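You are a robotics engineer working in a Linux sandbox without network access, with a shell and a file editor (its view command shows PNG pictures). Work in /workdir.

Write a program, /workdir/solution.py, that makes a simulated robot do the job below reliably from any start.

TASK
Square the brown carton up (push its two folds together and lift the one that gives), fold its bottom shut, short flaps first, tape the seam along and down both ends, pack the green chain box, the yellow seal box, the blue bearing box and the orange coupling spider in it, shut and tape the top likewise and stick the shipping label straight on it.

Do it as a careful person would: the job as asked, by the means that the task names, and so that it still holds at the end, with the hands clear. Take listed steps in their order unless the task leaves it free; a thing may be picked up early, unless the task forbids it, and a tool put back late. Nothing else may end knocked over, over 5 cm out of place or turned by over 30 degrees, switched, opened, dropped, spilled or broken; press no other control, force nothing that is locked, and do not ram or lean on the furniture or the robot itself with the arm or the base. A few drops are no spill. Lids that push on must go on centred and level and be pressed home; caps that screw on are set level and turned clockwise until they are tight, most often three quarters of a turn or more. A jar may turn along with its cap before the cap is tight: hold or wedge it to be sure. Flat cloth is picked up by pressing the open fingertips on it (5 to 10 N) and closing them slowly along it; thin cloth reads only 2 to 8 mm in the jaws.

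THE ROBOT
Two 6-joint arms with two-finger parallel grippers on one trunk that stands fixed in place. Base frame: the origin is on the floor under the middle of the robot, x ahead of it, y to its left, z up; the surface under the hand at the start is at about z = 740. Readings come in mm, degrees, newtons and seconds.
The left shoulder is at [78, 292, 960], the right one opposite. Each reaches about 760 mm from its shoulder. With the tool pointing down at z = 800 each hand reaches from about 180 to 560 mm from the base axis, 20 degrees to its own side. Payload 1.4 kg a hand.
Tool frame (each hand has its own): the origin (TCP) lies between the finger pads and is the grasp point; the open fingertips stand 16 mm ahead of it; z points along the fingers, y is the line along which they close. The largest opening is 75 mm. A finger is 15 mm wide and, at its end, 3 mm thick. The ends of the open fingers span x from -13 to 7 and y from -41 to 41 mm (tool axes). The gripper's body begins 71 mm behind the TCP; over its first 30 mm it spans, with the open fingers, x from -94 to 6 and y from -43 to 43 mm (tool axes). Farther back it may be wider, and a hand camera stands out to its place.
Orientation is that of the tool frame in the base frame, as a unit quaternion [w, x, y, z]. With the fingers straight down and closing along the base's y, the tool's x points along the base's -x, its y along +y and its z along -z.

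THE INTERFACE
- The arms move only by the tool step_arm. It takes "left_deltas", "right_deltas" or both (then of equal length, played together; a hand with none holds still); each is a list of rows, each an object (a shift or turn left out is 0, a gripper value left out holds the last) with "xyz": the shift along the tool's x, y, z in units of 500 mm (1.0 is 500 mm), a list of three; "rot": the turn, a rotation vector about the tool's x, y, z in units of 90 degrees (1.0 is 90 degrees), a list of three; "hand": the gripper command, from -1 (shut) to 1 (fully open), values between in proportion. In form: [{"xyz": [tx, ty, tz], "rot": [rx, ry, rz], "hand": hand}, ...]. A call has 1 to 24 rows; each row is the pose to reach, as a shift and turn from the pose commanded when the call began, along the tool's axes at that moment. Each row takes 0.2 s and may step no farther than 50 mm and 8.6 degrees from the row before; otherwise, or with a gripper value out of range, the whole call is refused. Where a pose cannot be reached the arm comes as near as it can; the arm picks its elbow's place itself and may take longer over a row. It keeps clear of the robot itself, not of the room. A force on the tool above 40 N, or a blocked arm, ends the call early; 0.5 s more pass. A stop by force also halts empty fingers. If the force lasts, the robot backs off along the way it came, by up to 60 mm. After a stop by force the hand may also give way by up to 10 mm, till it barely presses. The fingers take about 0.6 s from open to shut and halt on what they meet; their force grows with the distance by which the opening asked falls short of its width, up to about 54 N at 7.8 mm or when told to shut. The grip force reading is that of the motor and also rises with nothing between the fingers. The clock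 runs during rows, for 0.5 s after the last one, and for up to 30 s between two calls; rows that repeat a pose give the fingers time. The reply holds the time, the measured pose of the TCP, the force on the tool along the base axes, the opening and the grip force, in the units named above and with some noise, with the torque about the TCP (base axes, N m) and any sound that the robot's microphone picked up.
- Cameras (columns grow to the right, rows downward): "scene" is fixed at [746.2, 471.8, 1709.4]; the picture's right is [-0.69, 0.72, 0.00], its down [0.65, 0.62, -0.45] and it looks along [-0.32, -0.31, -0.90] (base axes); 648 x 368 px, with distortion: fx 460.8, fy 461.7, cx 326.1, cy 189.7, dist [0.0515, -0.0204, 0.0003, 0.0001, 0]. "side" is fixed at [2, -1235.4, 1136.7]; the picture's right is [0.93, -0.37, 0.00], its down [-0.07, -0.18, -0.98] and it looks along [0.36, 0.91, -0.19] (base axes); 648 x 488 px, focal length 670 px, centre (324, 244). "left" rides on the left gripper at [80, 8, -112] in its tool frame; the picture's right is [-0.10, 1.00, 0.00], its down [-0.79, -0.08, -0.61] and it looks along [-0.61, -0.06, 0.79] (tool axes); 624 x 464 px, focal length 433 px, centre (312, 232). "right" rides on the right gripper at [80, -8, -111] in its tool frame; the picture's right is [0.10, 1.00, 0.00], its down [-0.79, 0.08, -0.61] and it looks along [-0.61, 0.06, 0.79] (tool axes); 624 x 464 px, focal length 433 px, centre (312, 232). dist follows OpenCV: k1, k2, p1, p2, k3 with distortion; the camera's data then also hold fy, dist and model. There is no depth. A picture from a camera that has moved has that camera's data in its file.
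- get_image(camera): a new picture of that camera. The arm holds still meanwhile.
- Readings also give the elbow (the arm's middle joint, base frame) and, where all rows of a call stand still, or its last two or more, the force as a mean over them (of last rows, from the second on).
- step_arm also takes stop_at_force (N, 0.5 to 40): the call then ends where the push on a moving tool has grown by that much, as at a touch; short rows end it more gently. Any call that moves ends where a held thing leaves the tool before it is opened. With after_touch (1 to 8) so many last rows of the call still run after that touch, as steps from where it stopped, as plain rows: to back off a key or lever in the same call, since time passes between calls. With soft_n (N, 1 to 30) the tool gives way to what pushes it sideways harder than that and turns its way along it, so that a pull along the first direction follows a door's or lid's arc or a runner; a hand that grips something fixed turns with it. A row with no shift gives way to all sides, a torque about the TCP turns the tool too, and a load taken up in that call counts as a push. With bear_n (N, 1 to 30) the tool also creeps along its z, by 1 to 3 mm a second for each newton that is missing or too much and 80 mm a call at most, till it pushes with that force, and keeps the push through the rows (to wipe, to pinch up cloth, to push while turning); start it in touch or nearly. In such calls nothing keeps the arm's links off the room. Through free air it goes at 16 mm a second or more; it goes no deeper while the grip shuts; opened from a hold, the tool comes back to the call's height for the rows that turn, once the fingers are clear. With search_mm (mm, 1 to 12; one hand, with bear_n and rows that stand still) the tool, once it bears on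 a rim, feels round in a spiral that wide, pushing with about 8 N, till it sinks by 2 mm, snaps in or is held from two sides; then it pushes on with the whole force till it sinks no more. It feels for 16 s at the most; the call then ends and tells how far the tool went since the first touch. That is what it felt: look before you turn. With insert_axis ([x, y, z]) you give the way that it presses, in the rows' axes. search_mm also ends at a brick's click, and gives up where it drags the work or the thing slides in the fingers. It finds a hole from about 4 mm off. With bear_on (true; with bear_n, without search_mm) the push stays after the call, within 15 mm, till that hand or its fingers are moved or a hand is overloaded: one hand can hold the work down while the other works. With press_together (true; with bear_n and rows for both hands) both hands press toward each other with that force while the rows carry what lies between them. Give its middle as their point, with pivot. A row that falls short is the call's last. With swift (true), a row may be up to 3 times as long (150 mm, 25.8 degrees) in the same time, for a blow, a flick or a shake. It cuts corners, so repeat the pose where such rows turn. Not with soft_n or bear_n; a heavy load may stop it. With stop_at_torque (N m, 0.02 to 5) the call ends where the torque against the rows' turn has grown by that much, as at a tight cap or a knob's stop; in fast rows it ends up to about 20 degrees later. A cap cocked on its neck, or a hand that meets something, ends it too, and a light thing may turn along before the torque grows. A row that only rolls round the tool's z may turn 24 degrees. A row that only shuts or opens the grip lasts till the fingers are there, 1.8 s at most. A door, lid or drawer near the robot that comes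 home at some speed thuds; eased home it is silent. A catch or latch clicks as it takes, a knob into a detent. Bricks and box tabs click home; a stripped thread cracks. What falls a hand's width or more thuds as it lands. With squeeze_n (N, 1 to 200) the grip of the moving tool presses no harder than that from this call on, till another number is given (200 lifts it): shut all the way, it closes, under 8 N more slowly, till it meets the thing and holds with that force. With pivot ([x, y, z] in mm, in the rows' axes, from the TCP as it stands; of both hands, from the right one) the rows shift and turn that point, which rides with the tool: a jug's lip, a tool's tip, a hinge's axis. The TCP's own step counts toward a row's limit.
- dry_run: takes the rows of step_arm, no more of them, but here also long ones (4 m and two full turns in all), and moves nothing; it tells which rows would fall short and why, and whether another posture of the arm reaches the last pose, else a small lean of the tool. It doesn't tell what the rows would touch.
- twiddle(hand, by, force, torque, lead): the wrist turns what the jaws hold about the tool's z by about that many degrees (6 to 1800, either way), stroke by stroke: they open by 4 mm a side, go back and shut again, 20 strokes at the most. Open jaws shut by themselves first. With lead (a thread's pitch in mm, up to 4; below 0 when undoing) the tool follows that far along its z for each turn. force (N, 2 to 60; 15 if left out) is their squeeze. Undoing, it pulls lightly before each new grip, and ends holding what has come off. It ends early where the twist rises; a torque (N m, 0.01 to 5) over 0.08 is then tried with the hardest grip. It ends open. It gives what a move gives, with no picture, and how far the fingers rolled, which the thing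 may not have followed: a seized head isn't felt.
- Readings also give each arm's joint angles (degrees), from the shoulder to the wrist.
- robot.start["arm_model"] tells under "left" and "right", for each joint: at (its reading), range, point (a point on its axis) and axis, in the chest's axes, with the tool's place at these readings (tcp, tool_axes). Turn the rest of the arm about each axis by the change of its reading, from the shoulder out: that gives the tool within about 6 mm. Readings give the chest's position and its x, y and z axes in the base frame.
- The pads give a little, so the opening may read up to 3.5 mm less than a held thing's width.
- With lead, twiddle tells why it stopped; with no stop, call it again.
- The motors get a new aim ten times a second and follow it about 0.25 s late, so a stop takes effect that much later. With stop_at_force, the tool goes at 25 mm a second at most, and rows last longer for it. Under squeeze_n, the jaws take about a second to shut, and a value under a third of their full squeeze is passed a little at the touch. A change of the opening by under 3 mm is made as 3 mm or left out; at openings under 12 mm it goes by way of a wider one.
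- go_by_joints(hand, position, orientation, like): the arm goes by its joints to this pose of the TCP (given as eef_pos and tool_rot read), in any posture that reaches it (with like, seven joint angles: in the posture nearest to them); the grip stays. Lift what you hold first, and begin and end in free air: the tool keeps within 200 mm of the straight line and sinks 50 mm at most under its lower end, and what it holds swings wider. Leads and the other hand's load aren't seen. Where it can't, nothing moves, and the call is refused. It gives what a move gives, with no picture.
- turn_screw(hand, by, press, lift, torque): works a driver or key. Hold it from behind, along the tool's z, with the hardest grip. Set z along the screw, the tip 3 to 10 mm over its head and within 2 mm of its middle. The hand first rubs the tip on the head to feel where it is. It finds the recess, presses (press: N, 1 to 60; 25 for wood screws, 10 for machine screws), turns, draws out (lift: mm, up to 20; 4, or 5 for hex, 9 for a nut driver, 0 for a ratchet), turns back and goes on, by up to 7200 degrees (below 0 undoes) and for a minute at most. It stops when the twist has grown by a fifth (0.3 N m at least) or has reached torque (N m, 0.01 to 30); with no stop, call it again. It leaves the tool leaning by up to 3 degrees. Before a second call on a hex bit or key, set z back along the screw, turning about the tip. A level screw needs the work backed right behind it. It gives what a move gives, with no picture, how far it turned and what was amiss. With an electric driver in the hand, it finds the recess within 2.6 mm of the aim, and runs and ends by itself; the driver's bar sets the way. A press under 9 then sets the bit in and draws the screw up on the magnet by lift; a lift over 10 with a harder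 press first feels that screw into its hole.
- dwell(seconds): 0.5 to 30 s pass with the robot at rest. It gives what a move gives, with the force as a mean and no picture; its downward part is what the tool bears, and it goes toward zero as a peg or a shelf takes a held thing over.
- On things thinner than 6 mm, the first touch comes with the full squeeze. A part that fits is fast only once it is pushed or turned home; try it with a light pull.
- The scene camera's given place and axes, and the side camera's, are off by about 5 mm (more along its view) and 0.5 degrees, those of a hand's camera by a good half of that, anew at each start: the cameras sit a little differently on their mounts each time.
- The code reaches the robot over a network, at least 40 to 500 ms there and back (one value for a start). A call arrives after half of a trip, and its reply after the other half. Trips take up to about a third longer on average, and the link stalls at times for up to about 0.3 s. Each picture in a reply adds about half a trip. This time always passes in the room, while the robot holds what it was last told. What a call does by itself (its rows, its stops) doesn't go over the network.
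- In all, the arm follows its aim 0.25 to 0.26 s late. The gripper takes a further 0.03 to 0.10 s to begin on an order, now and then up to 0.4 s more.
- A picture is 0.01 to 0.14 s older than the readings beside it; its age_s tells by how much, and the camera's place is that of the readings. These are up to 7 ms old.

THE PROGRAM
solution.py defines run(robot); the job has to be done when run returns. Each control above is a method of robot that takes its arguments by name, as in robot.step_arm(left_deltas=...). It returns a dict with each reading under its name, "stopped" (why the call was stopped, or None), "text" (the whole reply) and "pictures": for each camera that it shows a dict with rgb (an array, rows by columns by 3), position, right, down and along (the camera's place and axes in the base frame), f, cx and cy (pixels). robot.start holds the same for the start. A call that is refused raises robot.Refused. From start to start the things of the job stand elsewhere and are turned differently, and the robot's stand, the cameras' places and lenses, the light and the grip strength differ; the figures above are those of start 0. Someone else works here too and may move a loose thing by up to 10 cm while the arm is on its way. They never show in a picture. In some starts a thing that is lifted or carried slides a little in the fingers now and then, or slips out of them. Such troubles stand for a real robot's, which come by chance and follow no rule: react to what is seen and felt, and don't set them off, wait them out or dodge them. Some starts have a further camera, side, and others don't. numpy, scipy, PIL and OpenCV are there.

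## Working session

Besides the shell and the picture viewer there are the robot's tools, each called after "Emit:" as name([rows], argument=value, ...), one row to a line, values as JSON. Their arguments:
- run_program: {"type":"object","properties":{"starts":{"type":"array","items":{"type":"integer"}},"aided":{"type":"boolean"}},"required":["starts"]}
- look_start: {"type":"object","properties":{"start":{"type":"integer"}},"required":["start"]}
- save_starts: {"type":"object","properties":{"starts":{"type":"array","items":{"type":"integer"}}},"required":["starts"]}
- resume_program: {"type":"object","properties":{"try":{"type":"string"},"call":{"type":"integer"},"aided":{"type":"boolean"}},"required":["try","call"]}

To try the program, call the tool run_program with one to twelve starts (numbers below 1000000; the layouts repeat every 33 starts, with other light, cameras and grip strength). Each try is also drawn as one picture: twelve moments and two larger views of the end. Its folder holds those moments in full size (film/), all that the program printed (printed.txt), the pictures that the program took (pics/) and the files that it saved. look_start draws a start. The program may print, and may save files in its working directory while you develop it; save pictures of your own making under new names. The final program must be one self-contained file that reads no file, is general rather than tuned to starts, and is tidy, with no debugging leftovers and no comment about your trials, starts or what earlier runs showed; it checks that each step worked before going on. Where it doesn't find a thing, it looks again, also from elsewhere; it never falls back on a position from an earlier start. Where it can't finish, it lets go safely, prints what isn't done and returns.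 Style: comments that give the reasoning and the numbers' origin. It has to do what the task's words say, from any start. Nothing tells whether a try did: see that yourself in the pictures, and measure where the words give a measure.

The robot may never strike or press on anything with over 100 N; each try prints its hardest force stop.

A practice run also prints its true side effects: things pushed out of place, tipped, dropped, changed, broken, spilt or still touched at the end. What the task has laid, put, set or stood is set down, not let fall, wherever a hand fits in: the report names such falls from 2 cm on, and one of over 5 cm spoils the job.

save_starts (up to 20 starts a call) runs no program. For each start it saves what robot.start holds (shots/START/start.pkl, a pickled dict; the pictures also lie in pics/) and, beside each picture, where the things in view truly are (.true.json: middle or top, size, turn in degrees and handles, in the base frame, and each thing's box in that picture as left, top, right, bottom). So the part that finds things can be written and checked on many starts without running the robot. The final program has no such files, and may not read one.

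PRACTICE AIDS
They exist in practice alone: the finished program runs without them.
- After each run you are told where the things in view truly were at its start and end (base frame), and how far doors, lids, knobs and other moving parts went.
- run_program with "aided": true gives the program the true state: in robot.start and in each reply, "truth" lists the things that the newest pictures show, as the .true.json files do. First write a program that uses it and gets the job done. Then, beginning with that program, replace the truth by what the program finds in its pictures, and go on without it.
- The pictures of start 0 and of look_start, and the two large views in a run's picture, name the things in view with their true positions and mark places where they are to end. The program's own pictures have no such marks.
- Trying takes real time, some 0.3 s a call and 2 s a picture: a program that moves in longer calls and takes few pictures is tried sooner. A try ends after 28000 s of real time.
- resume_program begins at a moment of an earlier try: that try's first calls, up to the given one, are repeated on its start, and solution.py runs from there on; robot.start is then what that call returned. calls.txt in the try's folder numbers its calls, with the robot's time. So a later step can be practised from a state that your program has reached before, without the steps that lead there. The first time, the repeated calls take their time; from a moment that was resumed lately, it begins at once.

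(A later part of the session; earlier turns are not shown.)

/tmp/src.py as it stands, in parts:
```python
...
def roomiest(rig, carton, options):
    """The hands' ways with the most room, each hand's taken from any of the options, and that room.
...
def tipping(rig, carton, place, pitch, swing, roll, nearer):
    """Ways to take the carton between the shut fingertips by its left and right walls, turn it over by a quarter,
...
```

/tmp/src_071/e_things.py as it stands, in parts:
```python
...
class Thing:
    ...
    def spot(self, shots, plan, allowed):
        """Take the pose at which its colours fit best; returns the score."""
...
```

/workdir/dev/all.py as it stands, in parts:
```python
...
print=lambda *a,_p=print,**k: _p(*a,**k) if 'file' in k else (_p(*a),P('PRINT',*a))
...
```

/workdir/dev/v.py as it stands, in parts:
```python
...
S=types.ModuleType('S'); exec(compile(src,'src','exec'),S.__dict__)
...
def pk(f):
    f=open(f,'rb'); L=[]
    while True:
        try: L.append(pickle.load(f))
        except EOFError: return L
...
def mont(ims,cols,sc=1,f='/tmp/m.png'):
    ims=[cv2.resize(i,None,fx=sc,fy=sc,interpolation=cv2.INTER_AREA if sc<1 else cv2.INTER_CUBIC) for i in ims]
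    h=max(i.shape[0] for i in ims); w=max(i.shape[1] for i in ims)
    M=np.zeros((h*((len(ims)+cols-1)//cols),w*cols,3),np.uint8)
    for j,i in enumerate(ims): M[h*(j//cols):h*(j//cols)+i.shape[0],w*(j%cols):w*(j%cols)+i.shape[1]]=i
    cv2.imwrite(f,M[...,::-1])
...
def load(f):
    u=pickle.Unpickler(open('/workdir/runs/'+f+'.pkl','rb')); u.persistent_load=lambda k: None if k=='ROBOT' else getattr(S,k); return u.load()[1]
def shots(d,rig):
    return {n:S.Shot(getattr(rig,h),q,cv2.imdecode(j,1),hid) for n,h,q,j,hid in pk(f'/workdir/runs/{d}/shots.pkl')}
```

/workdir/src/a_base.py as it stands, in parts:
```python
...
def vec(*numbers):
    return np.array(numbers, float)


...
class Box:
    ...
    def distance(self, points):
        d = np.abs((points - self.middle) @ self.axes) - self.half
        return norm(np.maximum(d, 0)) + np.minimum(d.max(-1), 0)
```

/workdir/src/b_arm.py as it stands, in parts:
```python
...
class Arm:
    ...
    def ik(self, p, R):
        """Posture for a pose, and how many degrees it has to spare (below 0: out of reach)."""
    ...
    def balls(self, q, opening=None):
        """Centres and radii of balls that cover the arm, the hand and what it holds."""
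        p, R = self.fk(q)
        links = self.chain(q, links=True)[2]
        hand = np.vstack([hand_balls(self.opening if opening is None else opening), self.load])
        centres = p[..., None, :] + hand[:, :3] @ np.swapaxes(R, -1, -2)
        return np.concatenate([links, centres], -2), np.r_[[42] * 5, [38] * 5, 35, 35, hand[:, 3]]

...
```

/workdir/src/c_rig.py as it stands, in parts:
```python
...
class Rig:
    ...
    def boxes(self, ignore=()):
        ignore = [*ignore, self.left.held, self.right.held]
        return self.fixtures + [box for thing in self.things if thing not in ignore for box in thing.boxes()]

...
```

```bash
cd /workdir; cat src/g_handle.py; grep -n 'def roomiest' -A28 src/*.py
```

```text
# -------------------------------------------------------------------------------------------------- moving loose things

class Grasp:
    """The tool's pose in the axes of the thing that it holds."""

    def __init__(self, p, R):
        self.p, self.R = p, R

    def aim(self, origin, axes, opening=None):
        return Aim(origin + axes @ self.p, axes @ self.R, opening)


def good_grasps(thing, leans=range(-45, 26, 5), rolls=(0, -10, 10), ahead=0):
    """Grasps across a good, with the fingertips 12 mm under its top and `ahead` of its middle."""
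    def grasp(towards, R):
        return Grasp(Z * (GOODS[thing.name][3] - 12) + heading(towards) * ahead - R @ FINGERTIP + R @ X * 2, R)

    return [grasp(towards, tool(towards, lean, roll)) for roll in rolls for lean in leans
            for towards in range(0, 360, thing.kind.period)]


def carrying_grasps():
    """Grasps of the gun's handle, as near to its weight as the roll allows, with the camera toward either end."""
    return [Grasp(vec(-88 + min(lean, 0) * 0.8, HANDLE_Y, HANDLE_HEIGHT - 2), tool(towards, lean * cos(towards)))
            for lean in (15, 25, 35, 45, 0, -15, -30) for towards in (180, 0)]


# With the camera toward the roller, the wrist can follow the whole stroke of the tape.
TAPING_GRASP = Grasp(vec(-85, HANDLE_Y, HANDLE_HEIGHT - 2), tool(0, 15))


def gape(thing):
    return min(75, thing.kind.width + 26)


def ease(rig, arm, thing, poses, grasp):
    """For many poses of a thing: the room (degrees of joint travel or mm, at most 14) that the hand has to take
    it there with this grasp."""
    axes = turn(Z * poses[:, 2:])
    p = np.column_stack([poses[:, :2], np.full(len(poses), TABLE)]) + axes @ grasp.p
    q, spare = arm.ik(np.stack([p, p + 60 * Z]), np.stack([axes @ grasp.R] * 2))
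    room = np.minimum(spare.min(0), 14)
    fair = room > 0
    if fair.any():
        gap = rig.clearance(arm, q[:, fair], gape(thing), [thing], REST, low=True).min(0)
        room[fair] = np.minimum(room[fair], gap + 6)
    return room


def usable(rig, arm, thing, grasps):
    """Those grasps that can be made where the thing lies, the easiest and most upright first."""
    rooms = [ease(rig, arm, thing, thing.pose[None], grasp)[0] for grasp in grasps]
    ranks = [room - 4 * grasp.R[2, 2] - 25 * abs(grasp.R[2, 1]) for room, grasp in zip(rooms, grasps)]
    return [grasps[k] for k in np.argsort(ranks)[::-1] if rooms[k] > 1]


def free_poses(rig, thing, keep_off, side):
    """Poses on one side of the bench in which a thing lies safely, clear of the others and of these boxes."""
    bench = rig.bench
    poses = np.stack(np.meshgrid(np.arange(bench.front + 40, 740, 15), side * np.arange(60, 700, 15),
                                 np.arange(-180, 180, 10 if thing.kind.period == 360 else 15)), -1).reshape(-1, 3)
    poses = poses[bench.bears(poses, 65)]
    outline = np.concatenate([patch(vec(x, y, 10), (length / 2, width / 2), 0, 6)
                              for x, y, length, width, _ in thing.kind.bulk])
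    for box, gap in [(box, 14) for box in rig.boxes([thing])] + [(box, 0) for box in keep_off] + [(PLATE, 80)]:
        origins = np.insert(poses[:, :2], 2, TABLE, 1)
        near = box.distance(origins + 10 * Z) < norm(outline).max() + gap
        points = outline @ np.swapaxes(turn(Z * poses[near, 2:]), 1, 2) + origins[near, None]
        near[near] = box.distance(points).min(1) < gap
        poses = poses[~near]
    return poses


def plan_move(rig, arm, thing, grasps, keep_off, later):
    """A grasp, and a free pose at which the thing can be set down with it and be taken with one of `later`."""
    poses = free_poses(rig, thing, keep_off, arm.side)
    poses = poses[np.argsort(norm(poses[:, :2] - thing.pose[:2]))]
    best = (4, None, None)
    for batch in np.array_split(poses, len(poses) // 600 + 1) if len(poses) else ():
        again = np.max([ease(rig, arm, thing, batch, grasp) for grasp in later], 0)
        batch, again = batch[again > 4], again[again > 4]
        for grasp in grasps[:8] if len(batch) else ():
            room = np.minimum(again, ease(rig, arm, thing, batch, grasp))
            if room.max() > best[0] + 1:
                best = room.max(), grasp, batch[room.argmax()]
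        if best[0] > 11:
            break
    return best[1:]


def hover(rig, arm, points, R):
    """A picture of points from nearly the posture in which the hand will work there: the arm errs as it will then."""
    for distance in vec(1, 0.85) * (170 + 0.7 * norm(np.ptp(points, axis=0))):
        # Seen 24 degrees off the fingers' line, they are in the upper half of the picture.
        aim = Aim(points.mean(0) - R @ (vec(80, 0, -112) + distance * vec(-sin(24), 0, cos(24))), R, 75)
        spare, gap = rig.room({arm: [aim]})
        if spare > 4 and gap > 15:
            rig.go(arm, aim)
            return snap(rig, arm)
    return look(rig, arm, points, (240, 360), 60)


def has_its_colour(thing, shot):
    """False if the shot shows another colour at the thing's place: it may have been moved while the hand came."""
    (x, y, *_, top), colour = thing.kind.parts[0], glossy(thing.kind.marks[0][0])
    pixels = project(shot.camera, patch(thing.point(x + 25 * (x < 0), y, top), (14, 5), thing.pose[2]))[0]
    pixels = pixels[lookup(shot.clear, pixels)]
    return len(pixels) < 8 or colour(*shot.sample(shot.hues, pixels[None])[0].T).mean() > 0.25


def line_up(thing, shot, across):
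    """Refine a thing's pose in a picture from just above the grasp, most of all `across`, where the fingers close.
    False if it is not there."""
    before, shifts = thing.pose.copy(), np.arange(-20, 21)[:, None] * unit(across * (1, 1, 0))
    thing.pose += shifts[contrast([shot], thing, shifts, 4.0)[0].argmax()]
    # Too little of the gun is in such a picture to tell its distance.
    ranging = RANGING * (thing.name in GOODS)
    if fit([shot], thing, [(thing.pose, vec(3, 3, 2)), (shot.wobble, ranging)], (10, 6, 4, 3), 3.0) < 0.4:
        thing.pose[:], shot.wobble[:] = before, 0
    return has_its_colour(thing, shot)


def pick(rig, arm, thing, grasp):
    """Take a thing and lift it. False if it is not where it was, or was missed."""
    before = thing.pose.copy()
    if not sight(rig, thing, hover(rig, arm, thing.points(), thing.axes @ grasp.R)):
        find(rig, arm, thing)
        return False
    thing.pose[2] = before[2] + wrap(thing.pose[2] - before[2], thing.kind.period)
    if norm(thing.pose - before) > 25 or ease(rig, arm, thing, thing.pose[None], grasp)[0] < 0:
        return False
    rig.go(arm, grasp.aim(thing.point(z=70), thing.axes, 75))
    if not line_up(thing, snap(rig, arm), arm.pose[1][:, 1]) or ease(rig, arm, thing, thing.pose[None], grasp)[0] < -8:
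        return False
    above, near, at = (grasp.aim(thing.point(z=z), thing.axes, gape(thing)) for z in (60, 26, 0))
    rig.move({arm: above}, 15, hold=1)
    rig.move({arm: near}, 15)
    rig.settle({arm: near}, 2.0, 2)
    if rig.move({arm: at}, 8) and norm(arm.pose[0] - at.p) < 8:
        rig.grip(arm, 0, squeeze_n=thing.kind.squeeze)
        if abs(arm.opening - thing.kind.width) < 7:
            balls = np.concatenate([patch(box.middle, box.half - box.half[2] / 2, thing.pose[2], 3)
                                    for box in thing.boxes()])
            radii = np.repeat([box.half[2] * 1.2 for box in thing.boxes()], 9)
            arm.held, arm.grasp, arm.load = thing, grasp, np.column_stack([(balls - at.p) @ at.R, radii])
            thing.home = thing.pose.copy() if thing.home is None else thing.home
            rig.shift({arm: 60 * Z}, 15)
            return True
    rig.grip(arm, gape(thing), squeeze_n=200)
    rig.shift({arm: 60 * Z}, 15)
    return False


def put(rig, arm, pose):
    """Set the held thing down at a pose on the bench and lift the hand off it."""
    thing, grasp, origin, axes = arm.held, arm.grasp, vec(*pose[:2], TABLE), turn(Z * pose[2])
    rig.go(arm, grasp.aim(origin + 60 * Z, axes))
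    near = grasp.aim(origin + 14 * Z, axes)
    if not rig.move({arm: near}, 10) and norm(arm.tip - near.tip) > 12:
        raise Trouble(f'something is in the way of the {thing.name}')
    thing.pose[:] = pose
    rig.settle({arm: near}, 2.5, 2)
    rig.move({arm: grasp.aim(origin - 2 * Z, axes)}, 5, hold=1)
    rig.release(arm)
    rig.grip(arm, gape(thing), squeeze_n=200)
    rig.shift({arm: 65 * Z}, 12)


def draw_near(rig, arm, thing, grasps):
    """Drag a thing that no grasp reaches to where one does, with the shut fingertips pressed on its top."""
    find(rig, arm, thing)
    top = thing.point(z=max(part[-1] for part in thing.kind.parts))
    drags = vec(*(heading(angle) * length for length in (40, 70, 110) for angle in range(0, 360, 20)))
    gaps = np.min([box.distance(thing.points() - Z * 10 + drags[:, None, None] * vec(0, 0.3, 0.6, 1)[:, None, None])
                   for box in rig.boxes([thing])], (0, 3))
    drags = drags[(gaps.min(1) >= np.minimum(gaps[:, 0] - 1, 8)) & rig.bench.bears(top + drags, 60)]
    rooms = np.max([ease(rig, arm, thing, thing.pose + drags, grasp) for grasp in grasps], 0)
    home = bearing(arm.base - top)
    tools = [tool(home + off, -lean, roll) for off, lean, roll in (
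        (0, 15, 0), (0, 30, 0), (0, 40, 0), (0, 48, 0), (70, 20, 55), (-70, 20, -55), (70, 20, 65), (-70, 20, -65))]
    for drag in drags[np.argsort(-rooms, kind='stable')[:12]]:
        for R in tools:
            # The soft wrist trails by some 10 mm while it drags.
            end = top + drag + unit(drag) * 10
            way = [at_tip(top + Z * 30, R, 0), at_tip(top, R, 0, -8 * Z), at_tip(end, R, 0, -8 * Z),
                   at_tip(top + drag, R, 0), at_tip(top + drag + Z * 50, R, 0)]
            if min(rig.room({arm: way}, [thing])) > 3:
                thing.home = thing.pose.copy() if thing.home is None else thing.home
                rig.go(arm, way[0])
                rig.settle({arm: way[0]}, 2.5, 2)
                rig.move({arm: way[1:]}, 10)
                thing.pose += drag
                return find(rig, arm, thing)
    raise Trouble(f'the {thing.name} is out of reach')


def set_aside(rig, arm, thing, grasps, keep_off, *wishes):
    """Move a thing to a free place from which it can be taken again; each wish is a list of grasps for that."""
    for _ in range(6):
        try:
            fit_ones = usable(rig, arm, thing, grasps)
            if not fit_ones:
                draw_near(rig, arm, thing, grasps[:60])
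                continue
            grasp, pose = next((plan for plan in (plan_move(rig, arm, thing, fit_ones, keep_off, later)
                                                  for later in wishes) if plan[0]), (None, None))
            if grasp is None:
                break
            if pick(rig, arm, thing, grasp):
                return put(rig, arm, pose)
        except Slipped as trouble:
            print(f'Trying again: {trouble}.')
            recover(rig, arm, thing)
    raise Trouble(f'the {thing.name} could not be moved aside')


def recover(rig, arm, thing):
    """Find a thing that has just left the fingers. They stay shut till they are clear of it."""
    rig.shift({arm: 60 * Z})
    find(rig, arm, thing)


def in_the_way(thing, boxes):
    return min(box.distance(thing.points() - 5 * Z).min() for box in boxes) < 0
src/h_carton.py:38:def roomiest(rig, carton, options):
src/h_carton.py-39-    """The hands' ways with the most room, each hand's taken from any of the options, and that room.
src/h_carton.py-40-    15 degrees or mm are as good as more, and then the earlier option wins."""
src/h_carton.py-41-    def room(ways):
src/h_carton.py-42-        return min(15, *rig.room(ways, [carton]))
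src/h_carton.py-43-
src/h_carton.py-44-    own = [sorted(({arm: ways[arm]} for ways in options), key=room, reverse=True)[:3] for arm in options[0]]
src/h_carton.py-45-    best = max(({**a, **b} for a in own[0] for b in own[-1]) if len(own) > 1 else own[0], key=room)
src/h_carton.py-46-    return best, room(best)
src/h_carton.py-47-
src/h_carton.py-48-
src/h_carton.py-49-def best_ways(rig, carton, options):
src/h_carton.py-50-    """The roomiest ways. The balls round the hands are generous, so an overlap of 2 mm is still free."""
src/h_carton.py-51-    ways, room = roomiest(rig, carton, options)
src/h_carton.py-52-    if room < -2:
src/h_carton.py-53-        raise Trouble('there is no room to work on the carton')
src/h_carton.py-54-    return ways
src/h_carton.py-55-
src/h_carton.py-56-
src/h_carton.py-57-def bring(rig, aims):
src/h_carton.py-58-    """Bring both hands to their aims through free air, in whichever order is free."""
src/h_carton.py-59-    order = sorted(aims, key=lambda arm: rig.clearance(rig.other(arm), rig.other(arm).q,
src/h_carton.py-60-                                                       partner=arm.ik(aims[arm].p, aims[arm].R)[0]), reverse=True)
src/h_carton.py-61-    first, second = order[0], rig.other(order[0])
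src/h_carton.py-62-    if second not in aims or rig.clearance(second, second.q, partner=first.ik(aims[first].p, aims[first].R)[0]) < 15:
src/h_carton.py-63-        rig.go(second, REST)
src/h_carton.py-64-    for arm in order:
src/h_carton.py-65-        rig.go(arm, aims[arm])
src/h_carton.py-66-
```

```bash
cd /workdir/dev; cat > /tmp/t1.py <<'E'
import sys; sys.path.insert(0,'/workdir/dev')
from v import *
rig=load('088_start258/k9')
c=rig.carton
print(c.pose, rig.gun.pose, rig.bench.spot, rig.bench.front, rig.bench.right)
x = max(rig.bench.spot[0] - 20, rig.bench.front + 120)
best=(-2,None,None)
for place in [S.vec(x+dx,20,740) for dx in (0,-20)]:
    for swing in (84,74,64):
        options=[S.tipping(rig,c,place,p,swing,r,0) for r in (38,46) for p in (60,70,50,80)]
        ways,room=S.roomiest(rig,c,[w for w,_ in options])
        print(place,swing,room)
        if best[0]<8 and room>best[0]+2: best=room,ways,options[0][1]
    if best[0]>=8: break
ways=best[1]
for arm in rig.arms:
    for a in ways[arm][-6:]:
        q,sp=arm.ik(a.p,a.R)
        ce,ra=arm.balls(q,0)
        g=[( (b.distance(ce[2:])-ra[2:]).min(), (b.distance(ce[2:])-ra[2:]).argmin()+2) for b in rig.boxes([c])]
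        k=int(np.argmin([x[0] for x in g]))
        print(arm.name,a.p,q,'%.1f'%sp,'table %.0f'%(ce[:,2]-740-ra).min(),(ce[:,2]-740-ra).argmin(),k,g[k],rig.boxes([c])[k].middle)
E
OMP_NUM_THREADS=1 python3 /tmp/t1.py; cat /workdir/src/b_arm.py
```

```text
[432.1  22.2  69.2] [ 355. -255.   50.] [430.  20. 740.] 285.0 -655.0
[410.  20. 740.] 84 15
[410.  20. 740.] 74 15
[410.  20. 740.] 64 15
left [405.7 110.5 864.1] [11.3 45.1 80.7 59.6 50.  14.4] 28.4 table 109 16 0 (np.float64(143.29169526010594), np.int64(2)) [  0.   0. 790.]
left [409.7 110.5 859.9] [11.2 46.4 79.5 59.7 50.  14.2] 28.3 table 105 16 0 (np.float64(141.57034122892833), np.int64(2)) [  0.   0. 790.]
left [413.6 110.5 855.6] [11.1 47.6 78.3 59.7 50.  14.1] 28.3 table 100 16 0 (np.float64(139.83990034005308), np.int64(2)) [  0.   0. 790.]
left [413.6 112.5 857.6] [10.9 47.4 78.2 60.3 50.1 13.8] 27.7 table 102 16 0 (np.float64(140.13459723236411), np.int64(2)) [  0.   0. 790.]
left [413.6 125.5 858.6] [ 9.2 47.3 78.3 61.7 50.2 11.6] 26.3 table 103 16 0 (np.float64(140.4889424393332), np.int64(2)) [  0.   0. 790.]
left [413.6 140.5 858.6] [ 7.3 47.3 78.4 63.2 50.5  9.1] 24.8 table 103 16 0 (np.float64(140.58889417138184), np.int64(2)) [  0.   0. 790.]
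right [406.2 -71.9 868.5] [13.8 50.4 75.7 63.8 39.4 19.7] 24.2 table 108 15 7 (np.float64(76.42594433801251), np.int64(15)) [ 437.7 -226.5  767. ]
right [410.5 -71.9 864.3] [13.7 51.8 74.2 64.2 39.4 19.5] 23.8 table 104 15 7 (np.float64(74.6589457664984), np.int64(15)) [ 437.7 -226.5  767. ]
right [414.6 -71.9 860. ] [13.6 53.2 72.7 64.5 39.5 19.3] 23.5 table 100 15 7 (np.float64(73.05834060948311), np.int64(15)) [ 437.7 -226.5  767. ]
right [414.6 -73.9 862. ] [13.3 53.  72.6 65.  39.5 19. ] 23.0 table 102 15 7 (np.float64(73.40678312371365), np.int64(15)) [ 437.7 -226.5  767. ]
right [414.6 -86.9 863. ] [11.7 52.9 72.7 66.9 39.8 16.5] 21.1 table 103 15 7 (np.float64(67.69375577487472), np.int64(15)) [ 437.7 -226.5  767. ]
right [ 414.6 -101.9  863. ] [ 9.8 52.9 72.8 69.  40.3 13.6] 19.0 table 103 15 7 (np.float64(61.198741781712826), np.int64(15)) [ 437.7 -226.5  767. ]


# ----------------------------------------------------------------------------------------------------------------- arms

# Link lengths and joint ranges as robot.start["arm_model"] gives them (its third joint is fixed).
UPPER_ARM, FOREARM, FOREARM_BEND = 264.0, math.hypot(245, 60), math.degrees(math.atan2(60, 245))
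RANGE = vec([-148, 173], [-88, 118], [2, 175], [-88, 88], [2, 178], [-118, 118])
JOINTS = [0, 1, 3, 4, 5, 6]
# N m per radian that each joint gives way, from the lag of the readings under known loads.
STIFFNESS = vec(270, 220, 220, 12.3, 12.3, 11)
FINGERTIP = vec(1, 0, 16)


def hand_balls(opening):
    """Balls (x, y, z, radius; tool frame) that cover the fingers, the gripper's body and its camera."""
    w = opening / 2
    fingers = [(x, side * (w + y), z, r) for side in (-1, 1)
               for x, y, z, r in ((0, 2, 8, 8), (-8, 5, -14, 16), (-22, 8, -42, 26), (-62, 8, -54, 24))]
    return vec(*fingers, (-22, 0, -88, 40), (-66, 0, -88, 40), (-44, 0, -135, 33),
               (20, 0, -124, 13), (48, 0, -120, 13), (82, 0, -114, 24))


# Among an arm's balls (12 of the links, then those of the hand, then the load's): the hand without its fingertips.
HAND_BODY = np.r_[14:16, 18:26]


class Arm:
    """One arm's kinematics and state. Postures and poses are the true ones, not the readings: the arm's joints
    are off by `offset`, its base is shifted and tilted by `seat`, and its camera by `mount`."""

    def __init__(self, name):
        self.name = name
        self.side = 1 if name == 'left' else -1
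        self.base = vec(60, 300 * self.side, 960)
        self.offset, self.seat, self.mount, self.trim = np.zeros((4, 6))
        self.held, self.grasp, self.load = None, None, np.zeros((0, 4))
        self.reading = self.aim = self.force = None
        self.opening, self.adrift = 75.0, False
        self.bench_tone = vec(4.8, 0.55, 0.58)

    @property
    def q(self):
        return self.reading + self.offset

    @property
    def pose(self):
        return self.fk(self.q)

    @property
    def tip(self):
        p, R = self.pose
        return p + R @ FINGERTIP

    def fk(self, q):
        """The true TCP and tool axes for one posture or many."""
        p, R = self.chain(q)
        tilt = turn(self.seat[3:])
        return self.base + self.seat[:3] + (p - self.base) @ tilt.T, tilt @ R

    def chain(self, q, links=False):
        """TCP and tool axes as the robot reckons them; with links, also balls that cover the arm."""
        q = np.moveaxis(np.asarray(q, float), -1, 0)[..., None]
        azimuth, yaw, roll = -self.side * q[0], -self.side * (90 - q[4]), -self.side * q[5]
        out, across = cos(azimuth) * X + sin(azimuth) * Y, cos(azimuth) * Y - sin(azimuth) * X

        def lean(angle):
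            return sin(angle) * out + cos(angle) * Z

        shoulder = self.base + 20 * out
        elbow = shoulder + UPPER_ARM * lean(q[1])
        pitch_joint = elbow + FOREARM * lean(q[1] + q[2] - FOREARM_BEND)
        ahead, under = lean(q[1] + q[2] + q[3]), lean(q[1] + q[2] + q[3] + 90)
        wrist = pitch_joint + 74 * ahead
        z = cos(yaw) * ahead + sin(yaw) * across
        x = cos(roll) * under + sin(roll) * np.cross(z, under)
        p, R = wrist + 166.3 * z + 44 * x, np.stack([x, np.cross(z, x), z], -1)
        if not links:
            return p, R
        knee = elbow + 60 * lean(q[1] + q[2] - 90)
        balls = [shoulder + (elbow - shoulder) * t for t in (0, .25, .5, .75, 1)]
        balls += [knee + (pitch_joint - knee) * t for t in (0, .25, .5, .75, 1)] + [wrist, wrist - 58 * under]
        return p, R, np.stack(balls, -2)

    def ik(self, p, R):
        """Posture for a pose, and how many degrees it has to spare (below 0: out of reach)."""
        tilt = turn(self.seat[3:])
        x, y, z = np.moveaxis(tilt.T @ R, -1, 0)
        w = (p - self.base - self.seat[:3]) @ tilt - 166.3 * z - 44 * x
        azimuth = np.arctan2(w[..., 1], w[..., 0])
        c, s = np.cos(azimuth), np.sin(azimuth)
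        yaw = np.arcsin(np.clip(z[..., 1] * c - z[..., 0] * s, -1, 1))
        dip = np.arctan2(-z[..., 2], z[..., 0] * c + z[..., 1] * s)
        under = -np.stack([c * np.sin(dip), s * np.sin(dip), np.cos(dip)], -1)
        roll = np.arctan2(-(under * y).sum(-1), (under * x).sum(-1))
        a, b = norm(w[..., :2]) - 20 - 74 * np.cos(dip), w[..., 2] + 74 * np.sin(dip)
        span = np.hypot(a, b)
        bend = np.arccos(np.clip((span ** 2 - UPPER_ARM ** 2 - FOREARM ** 2) / (2 * UPPER_ARM * FOREARM), -1, 1))
        lift = np.arctan2(a, b) - np.arctan2(FOREARM * np.sin(bend), UPPER_ARM + FOREARM * np.cos(bend))
        elbow = bend + math.radians(FOREARM_BEND)
        q = np.degrees(np.stack([-self.side * azimuth, lift, elbow, dip - lift - elbow + np.pi / 2,
                                 np.pi / 2 + self.side * yaw, -self.side * roll], -1))
        spare = np.minimum(q - RANGE[:, 0], RANGE[:, 1] - q).min(-1)
        return q, np.minimum(spare, UPPER_ARM + FOREARM - span)

    def give(self, q, point, force):
        """How far the joints give way when the hand pushes with this force at this point."""
        p, R = self.fk(q + np.vstack([np.zeros(6), np.eye(6) * 0.01]))
        moved = p + R @ (R[0].T @ (point - p[0]))
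        lever = (moved[1:] - moved[0]) / math.radians(0.01) / 1000
        return np.degrees(lever @ force / STIFFNESS)

    def balls(self, q, opening=None):
        """Centres and radii of balls that cover the arm, the hand and what it holds."""
        p, R = self.fk(q)
        links = self.chain(q, links=True)[2]
        hand = np.vstack([hand_balls(self.opening if opening is None else opening), self.load])
        centres = p[..., None, :] + hand[:, :3] @ np.swapaxes(R, -1, -2)
        return np.concatenate([links, centres], -2), np.r_[[42] * 5, [38] * 5, 35, 35, hand[:, 3]]

    @property
    def screen(self):
        """The balls that may hide things from the other hand's camera; what it holds is there to be seen."""
        centres, radii = self.balls(self.q)
        return centres[:26], radii[:26]

    def camera(self, q, mount=None):
        """Place and axes (right, down, along) of the hand's camera."""
        mount = self.mount if mount is None else mount
        p, R = self.fk(q)
        axes = frame(vec(-.607, -.061 * self.side, .792), x=vec(-.1 * self.side, .995, 0))
        # The mount's turn is taken about the fingertips, so that it leaves their place in the picture alone.
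        twist = turn(mount[3:])
        place = FINGERTIP + twist @ (vec(80, 8 * self.side, -111.5) + mount[:3] - FINGERTIP)
        return p + R @ place, R @ twist @ axes
```

View /workdir/runs/088_start258/film.png

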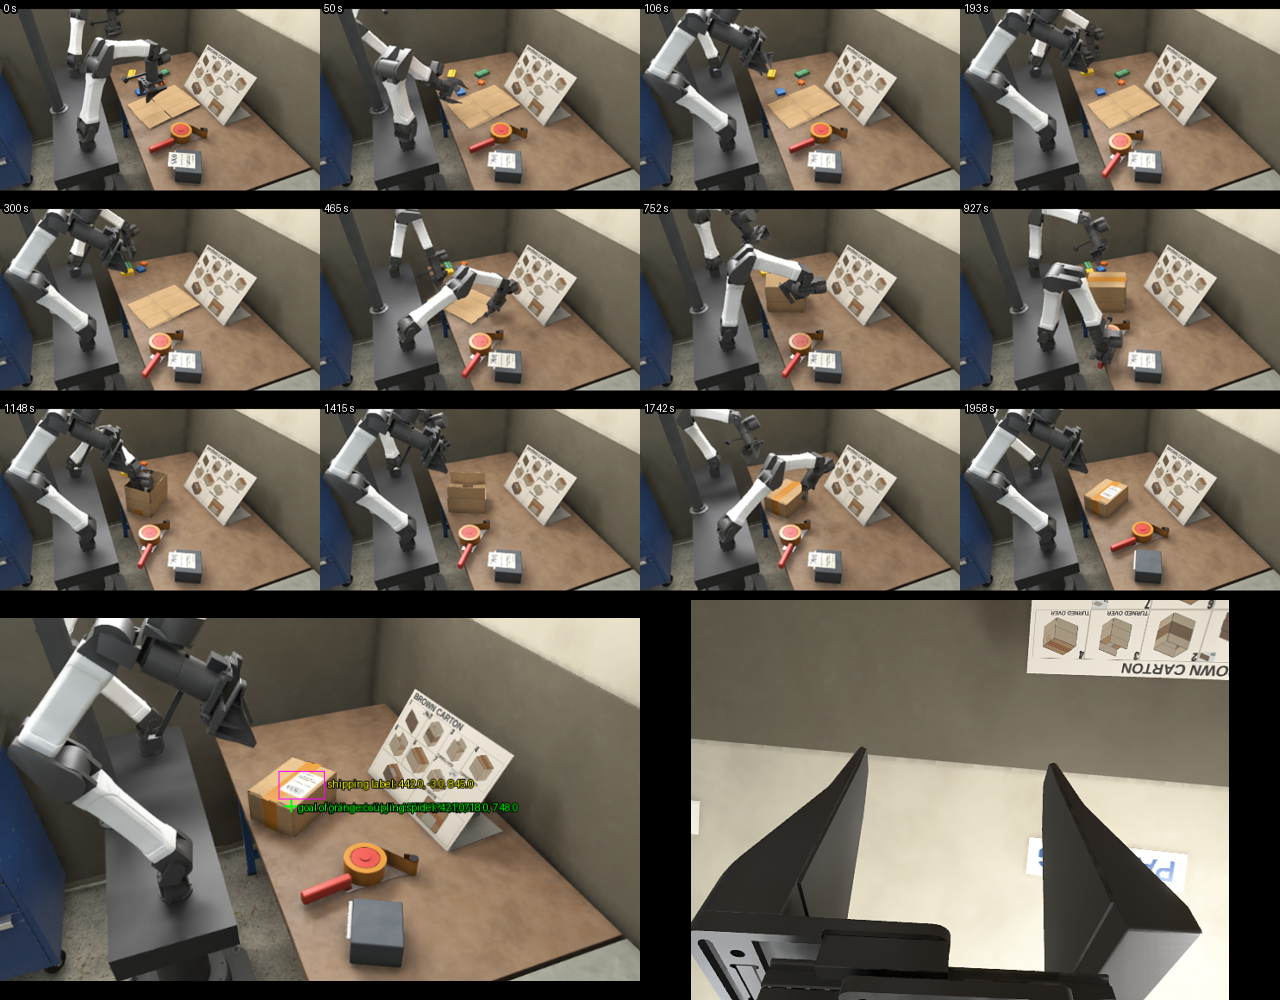

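```bash
cd /workdir/dev; cat > /tmp/t2.py <<'E'
import sys; sys.path.insert(0,'/workdir/dev')
from v import *
L=[(n,h,cv2.imdecode(j,1)) for n,h,q,j,hid in pk('/workdir/runs/088_start258/shots.pkl') if 450<=n<=482]
print([(n,h) for n,h,_ in L])
mont([i for n,h,i in L][:9],3,0.7)
E
OMP_NUM_THREADS=1 python3 /tmp/t2.py; grep -n '^\(9[0-9]\|1[0-2][0-9]\) ' /workdir/runs/088_start70/trace.txt | cut -c1-200
```

```text
[(450, 'left'), (452, 'left'), (454, 'left'), (456, 'left'), (459, 'right'), (470, 'left'), (474, 'right'), (476, 'left'), (478, 'right'), (480, 'left'), (482, 'right')]
62:90 186 main/attempt/slide_flat/watch/look/go L[386 -36 913] F[0 3 1] g74 R[ 249 -328 1236] F[0 0 1] g75  
63:92 190 main/attempt/slide_flat/watch/look/go L[386 -36 913] F[0 3 0] g74 R[428   2 997] F[-3 -1 -1] g75  
64:94 193 main/attempt/withdraw/relax L[386 -36 913] F[ 1  0 -1] g74 R[428   2 997] F[-2  0 -1] g75  
65:95 195 main/attempt/withdraw/shift L[386 -35 969] F[ 0  0 -2] g74 R[428   2 997] F[-2  0  0] g75  
66:96 196 main/attempt/withdraw/shift L[386 -35 969] F[ 0  0 -2] g74 R[428   2 997] F[-2 -1 -1] g75  
67:97 203 main/attempt/withdraw/go L[ 285  262 1169] F[ 0  0 -2] g74 R[428   2 997] F[-1 -1 -1] g75  
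68:98 205 main/attempt/withdraw/go L[ 237  342 1228] F[-1  0 -1] g74 R[428   2 997] F[-3 -1  0] g75  
69:99 209 main/attempt/withdraw/go L[ 237  342 1228] F[ 0  0 -1] g74 R[ 250 -327 1234] F[0 1 1] g75  
70:100 210 main/attempt/take_stock/overview/go L[ 237  342 1228] F[-1  1 -1] g74 R[ 250 -327 1233] F[0 0 1] g75  
71:101 213 main/attempt/take_stock/overview/look/go L[ 184  396 1020] F[1 1 1] g74 R[ 250 -327 1233] F[1 0 1] g75  
72:103 216 main/attempt/take_stock/overview/look/go L[ 427  294 1031] F[0 0 1] g74 R[ 250 -327 1233] F[0 1 0] g75  
73:105 219 main/attempt/take_stock/overview/look/go L[ 404   67 1055] F[-1  2  0] g74 R[ 250 -327 1233] F[0 1 1] g75  
74:107 221 main/attempt/take_stock/overview/look/go L[ 264  153 1030] F[ 1 -1  0] g74 R[ 250 -327 1233] F[-1  0  1] g75  
75:109 227 main/attempt/take_stock/overview/go L[ 238  343 1230] F[-1  1 -2] g74 R[ 250 -327 1233] F[0 1 0] g75  
76:110 227 main/attempt/take_stock/overview/go L[ 238  342 1230] F[ 1  1 -1] g74 R[ 250 -327 1233] F[1 0 1] g75  
77:111 231 main/attempt/take_stock/overview/look/go L[ 238  342 1230] F[-1  1 -2] g74 R[ 211 -429 1028] F[1 1 1] g75  
78:113 235 main/attempt/take_stock/overview/look/go L[ 238  342 1230] F[ 0  0 -1] g74 R[ 550 -244  996] F[2 2 0] g75  
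79:115 238 main/attempt/take_stock/overview/look/go L[ 238  342 1230] F[1 1 0] g74 R[356 -32 975] F[0 1 0] g75  
80:117 240 main/attempt/take_stock/overview/look/go L[ 238  342 1230] F[0 1 0] g74 R[ 224 -185 1028] F[1 1 0] g75  
81:119 248 main/attempt/take_stock/watch/look/go L[374 179 983] F[-1 -1  0] g74 R[ 223 -185 1028] F[0 1 1] g75  
82:121 253 main/attempt/take_stock/watch/look/go L[374 179 983] F[0 1 0] g74 R[460   7 904] F[0 1 0] g75  
83:123 255 main/attempt/slide_flat/watch/look/go L[413 213 963] F[-3  1  0] g74 R[460   7 903] F[0 0 2] g75  
84:125 257 main/attempt/slide_flat/watch/look/go L[413 214 963] F[-3  0 -1] g74 R[352  31 963] F[2 2 1] g75  
85:127 260 main/attempt/slide_flat/slide/bring/go L[489 289 808] F[-2  0  0] g0 R[352  31 963] F[1 2 1] g75  
86:128 262 main/attempt/slide_flat/slide/bring/go L[489 288 808] F[-2  1  1] g0 R[ 566 -107  816] F[-4 -2  1] g0  
87:129 264 main/attempt/slide_flat/slide/move L[488 289 768] F[0 0 1] g0 R[ 565 -106  778] F[ 1 -1  1] g0  
```

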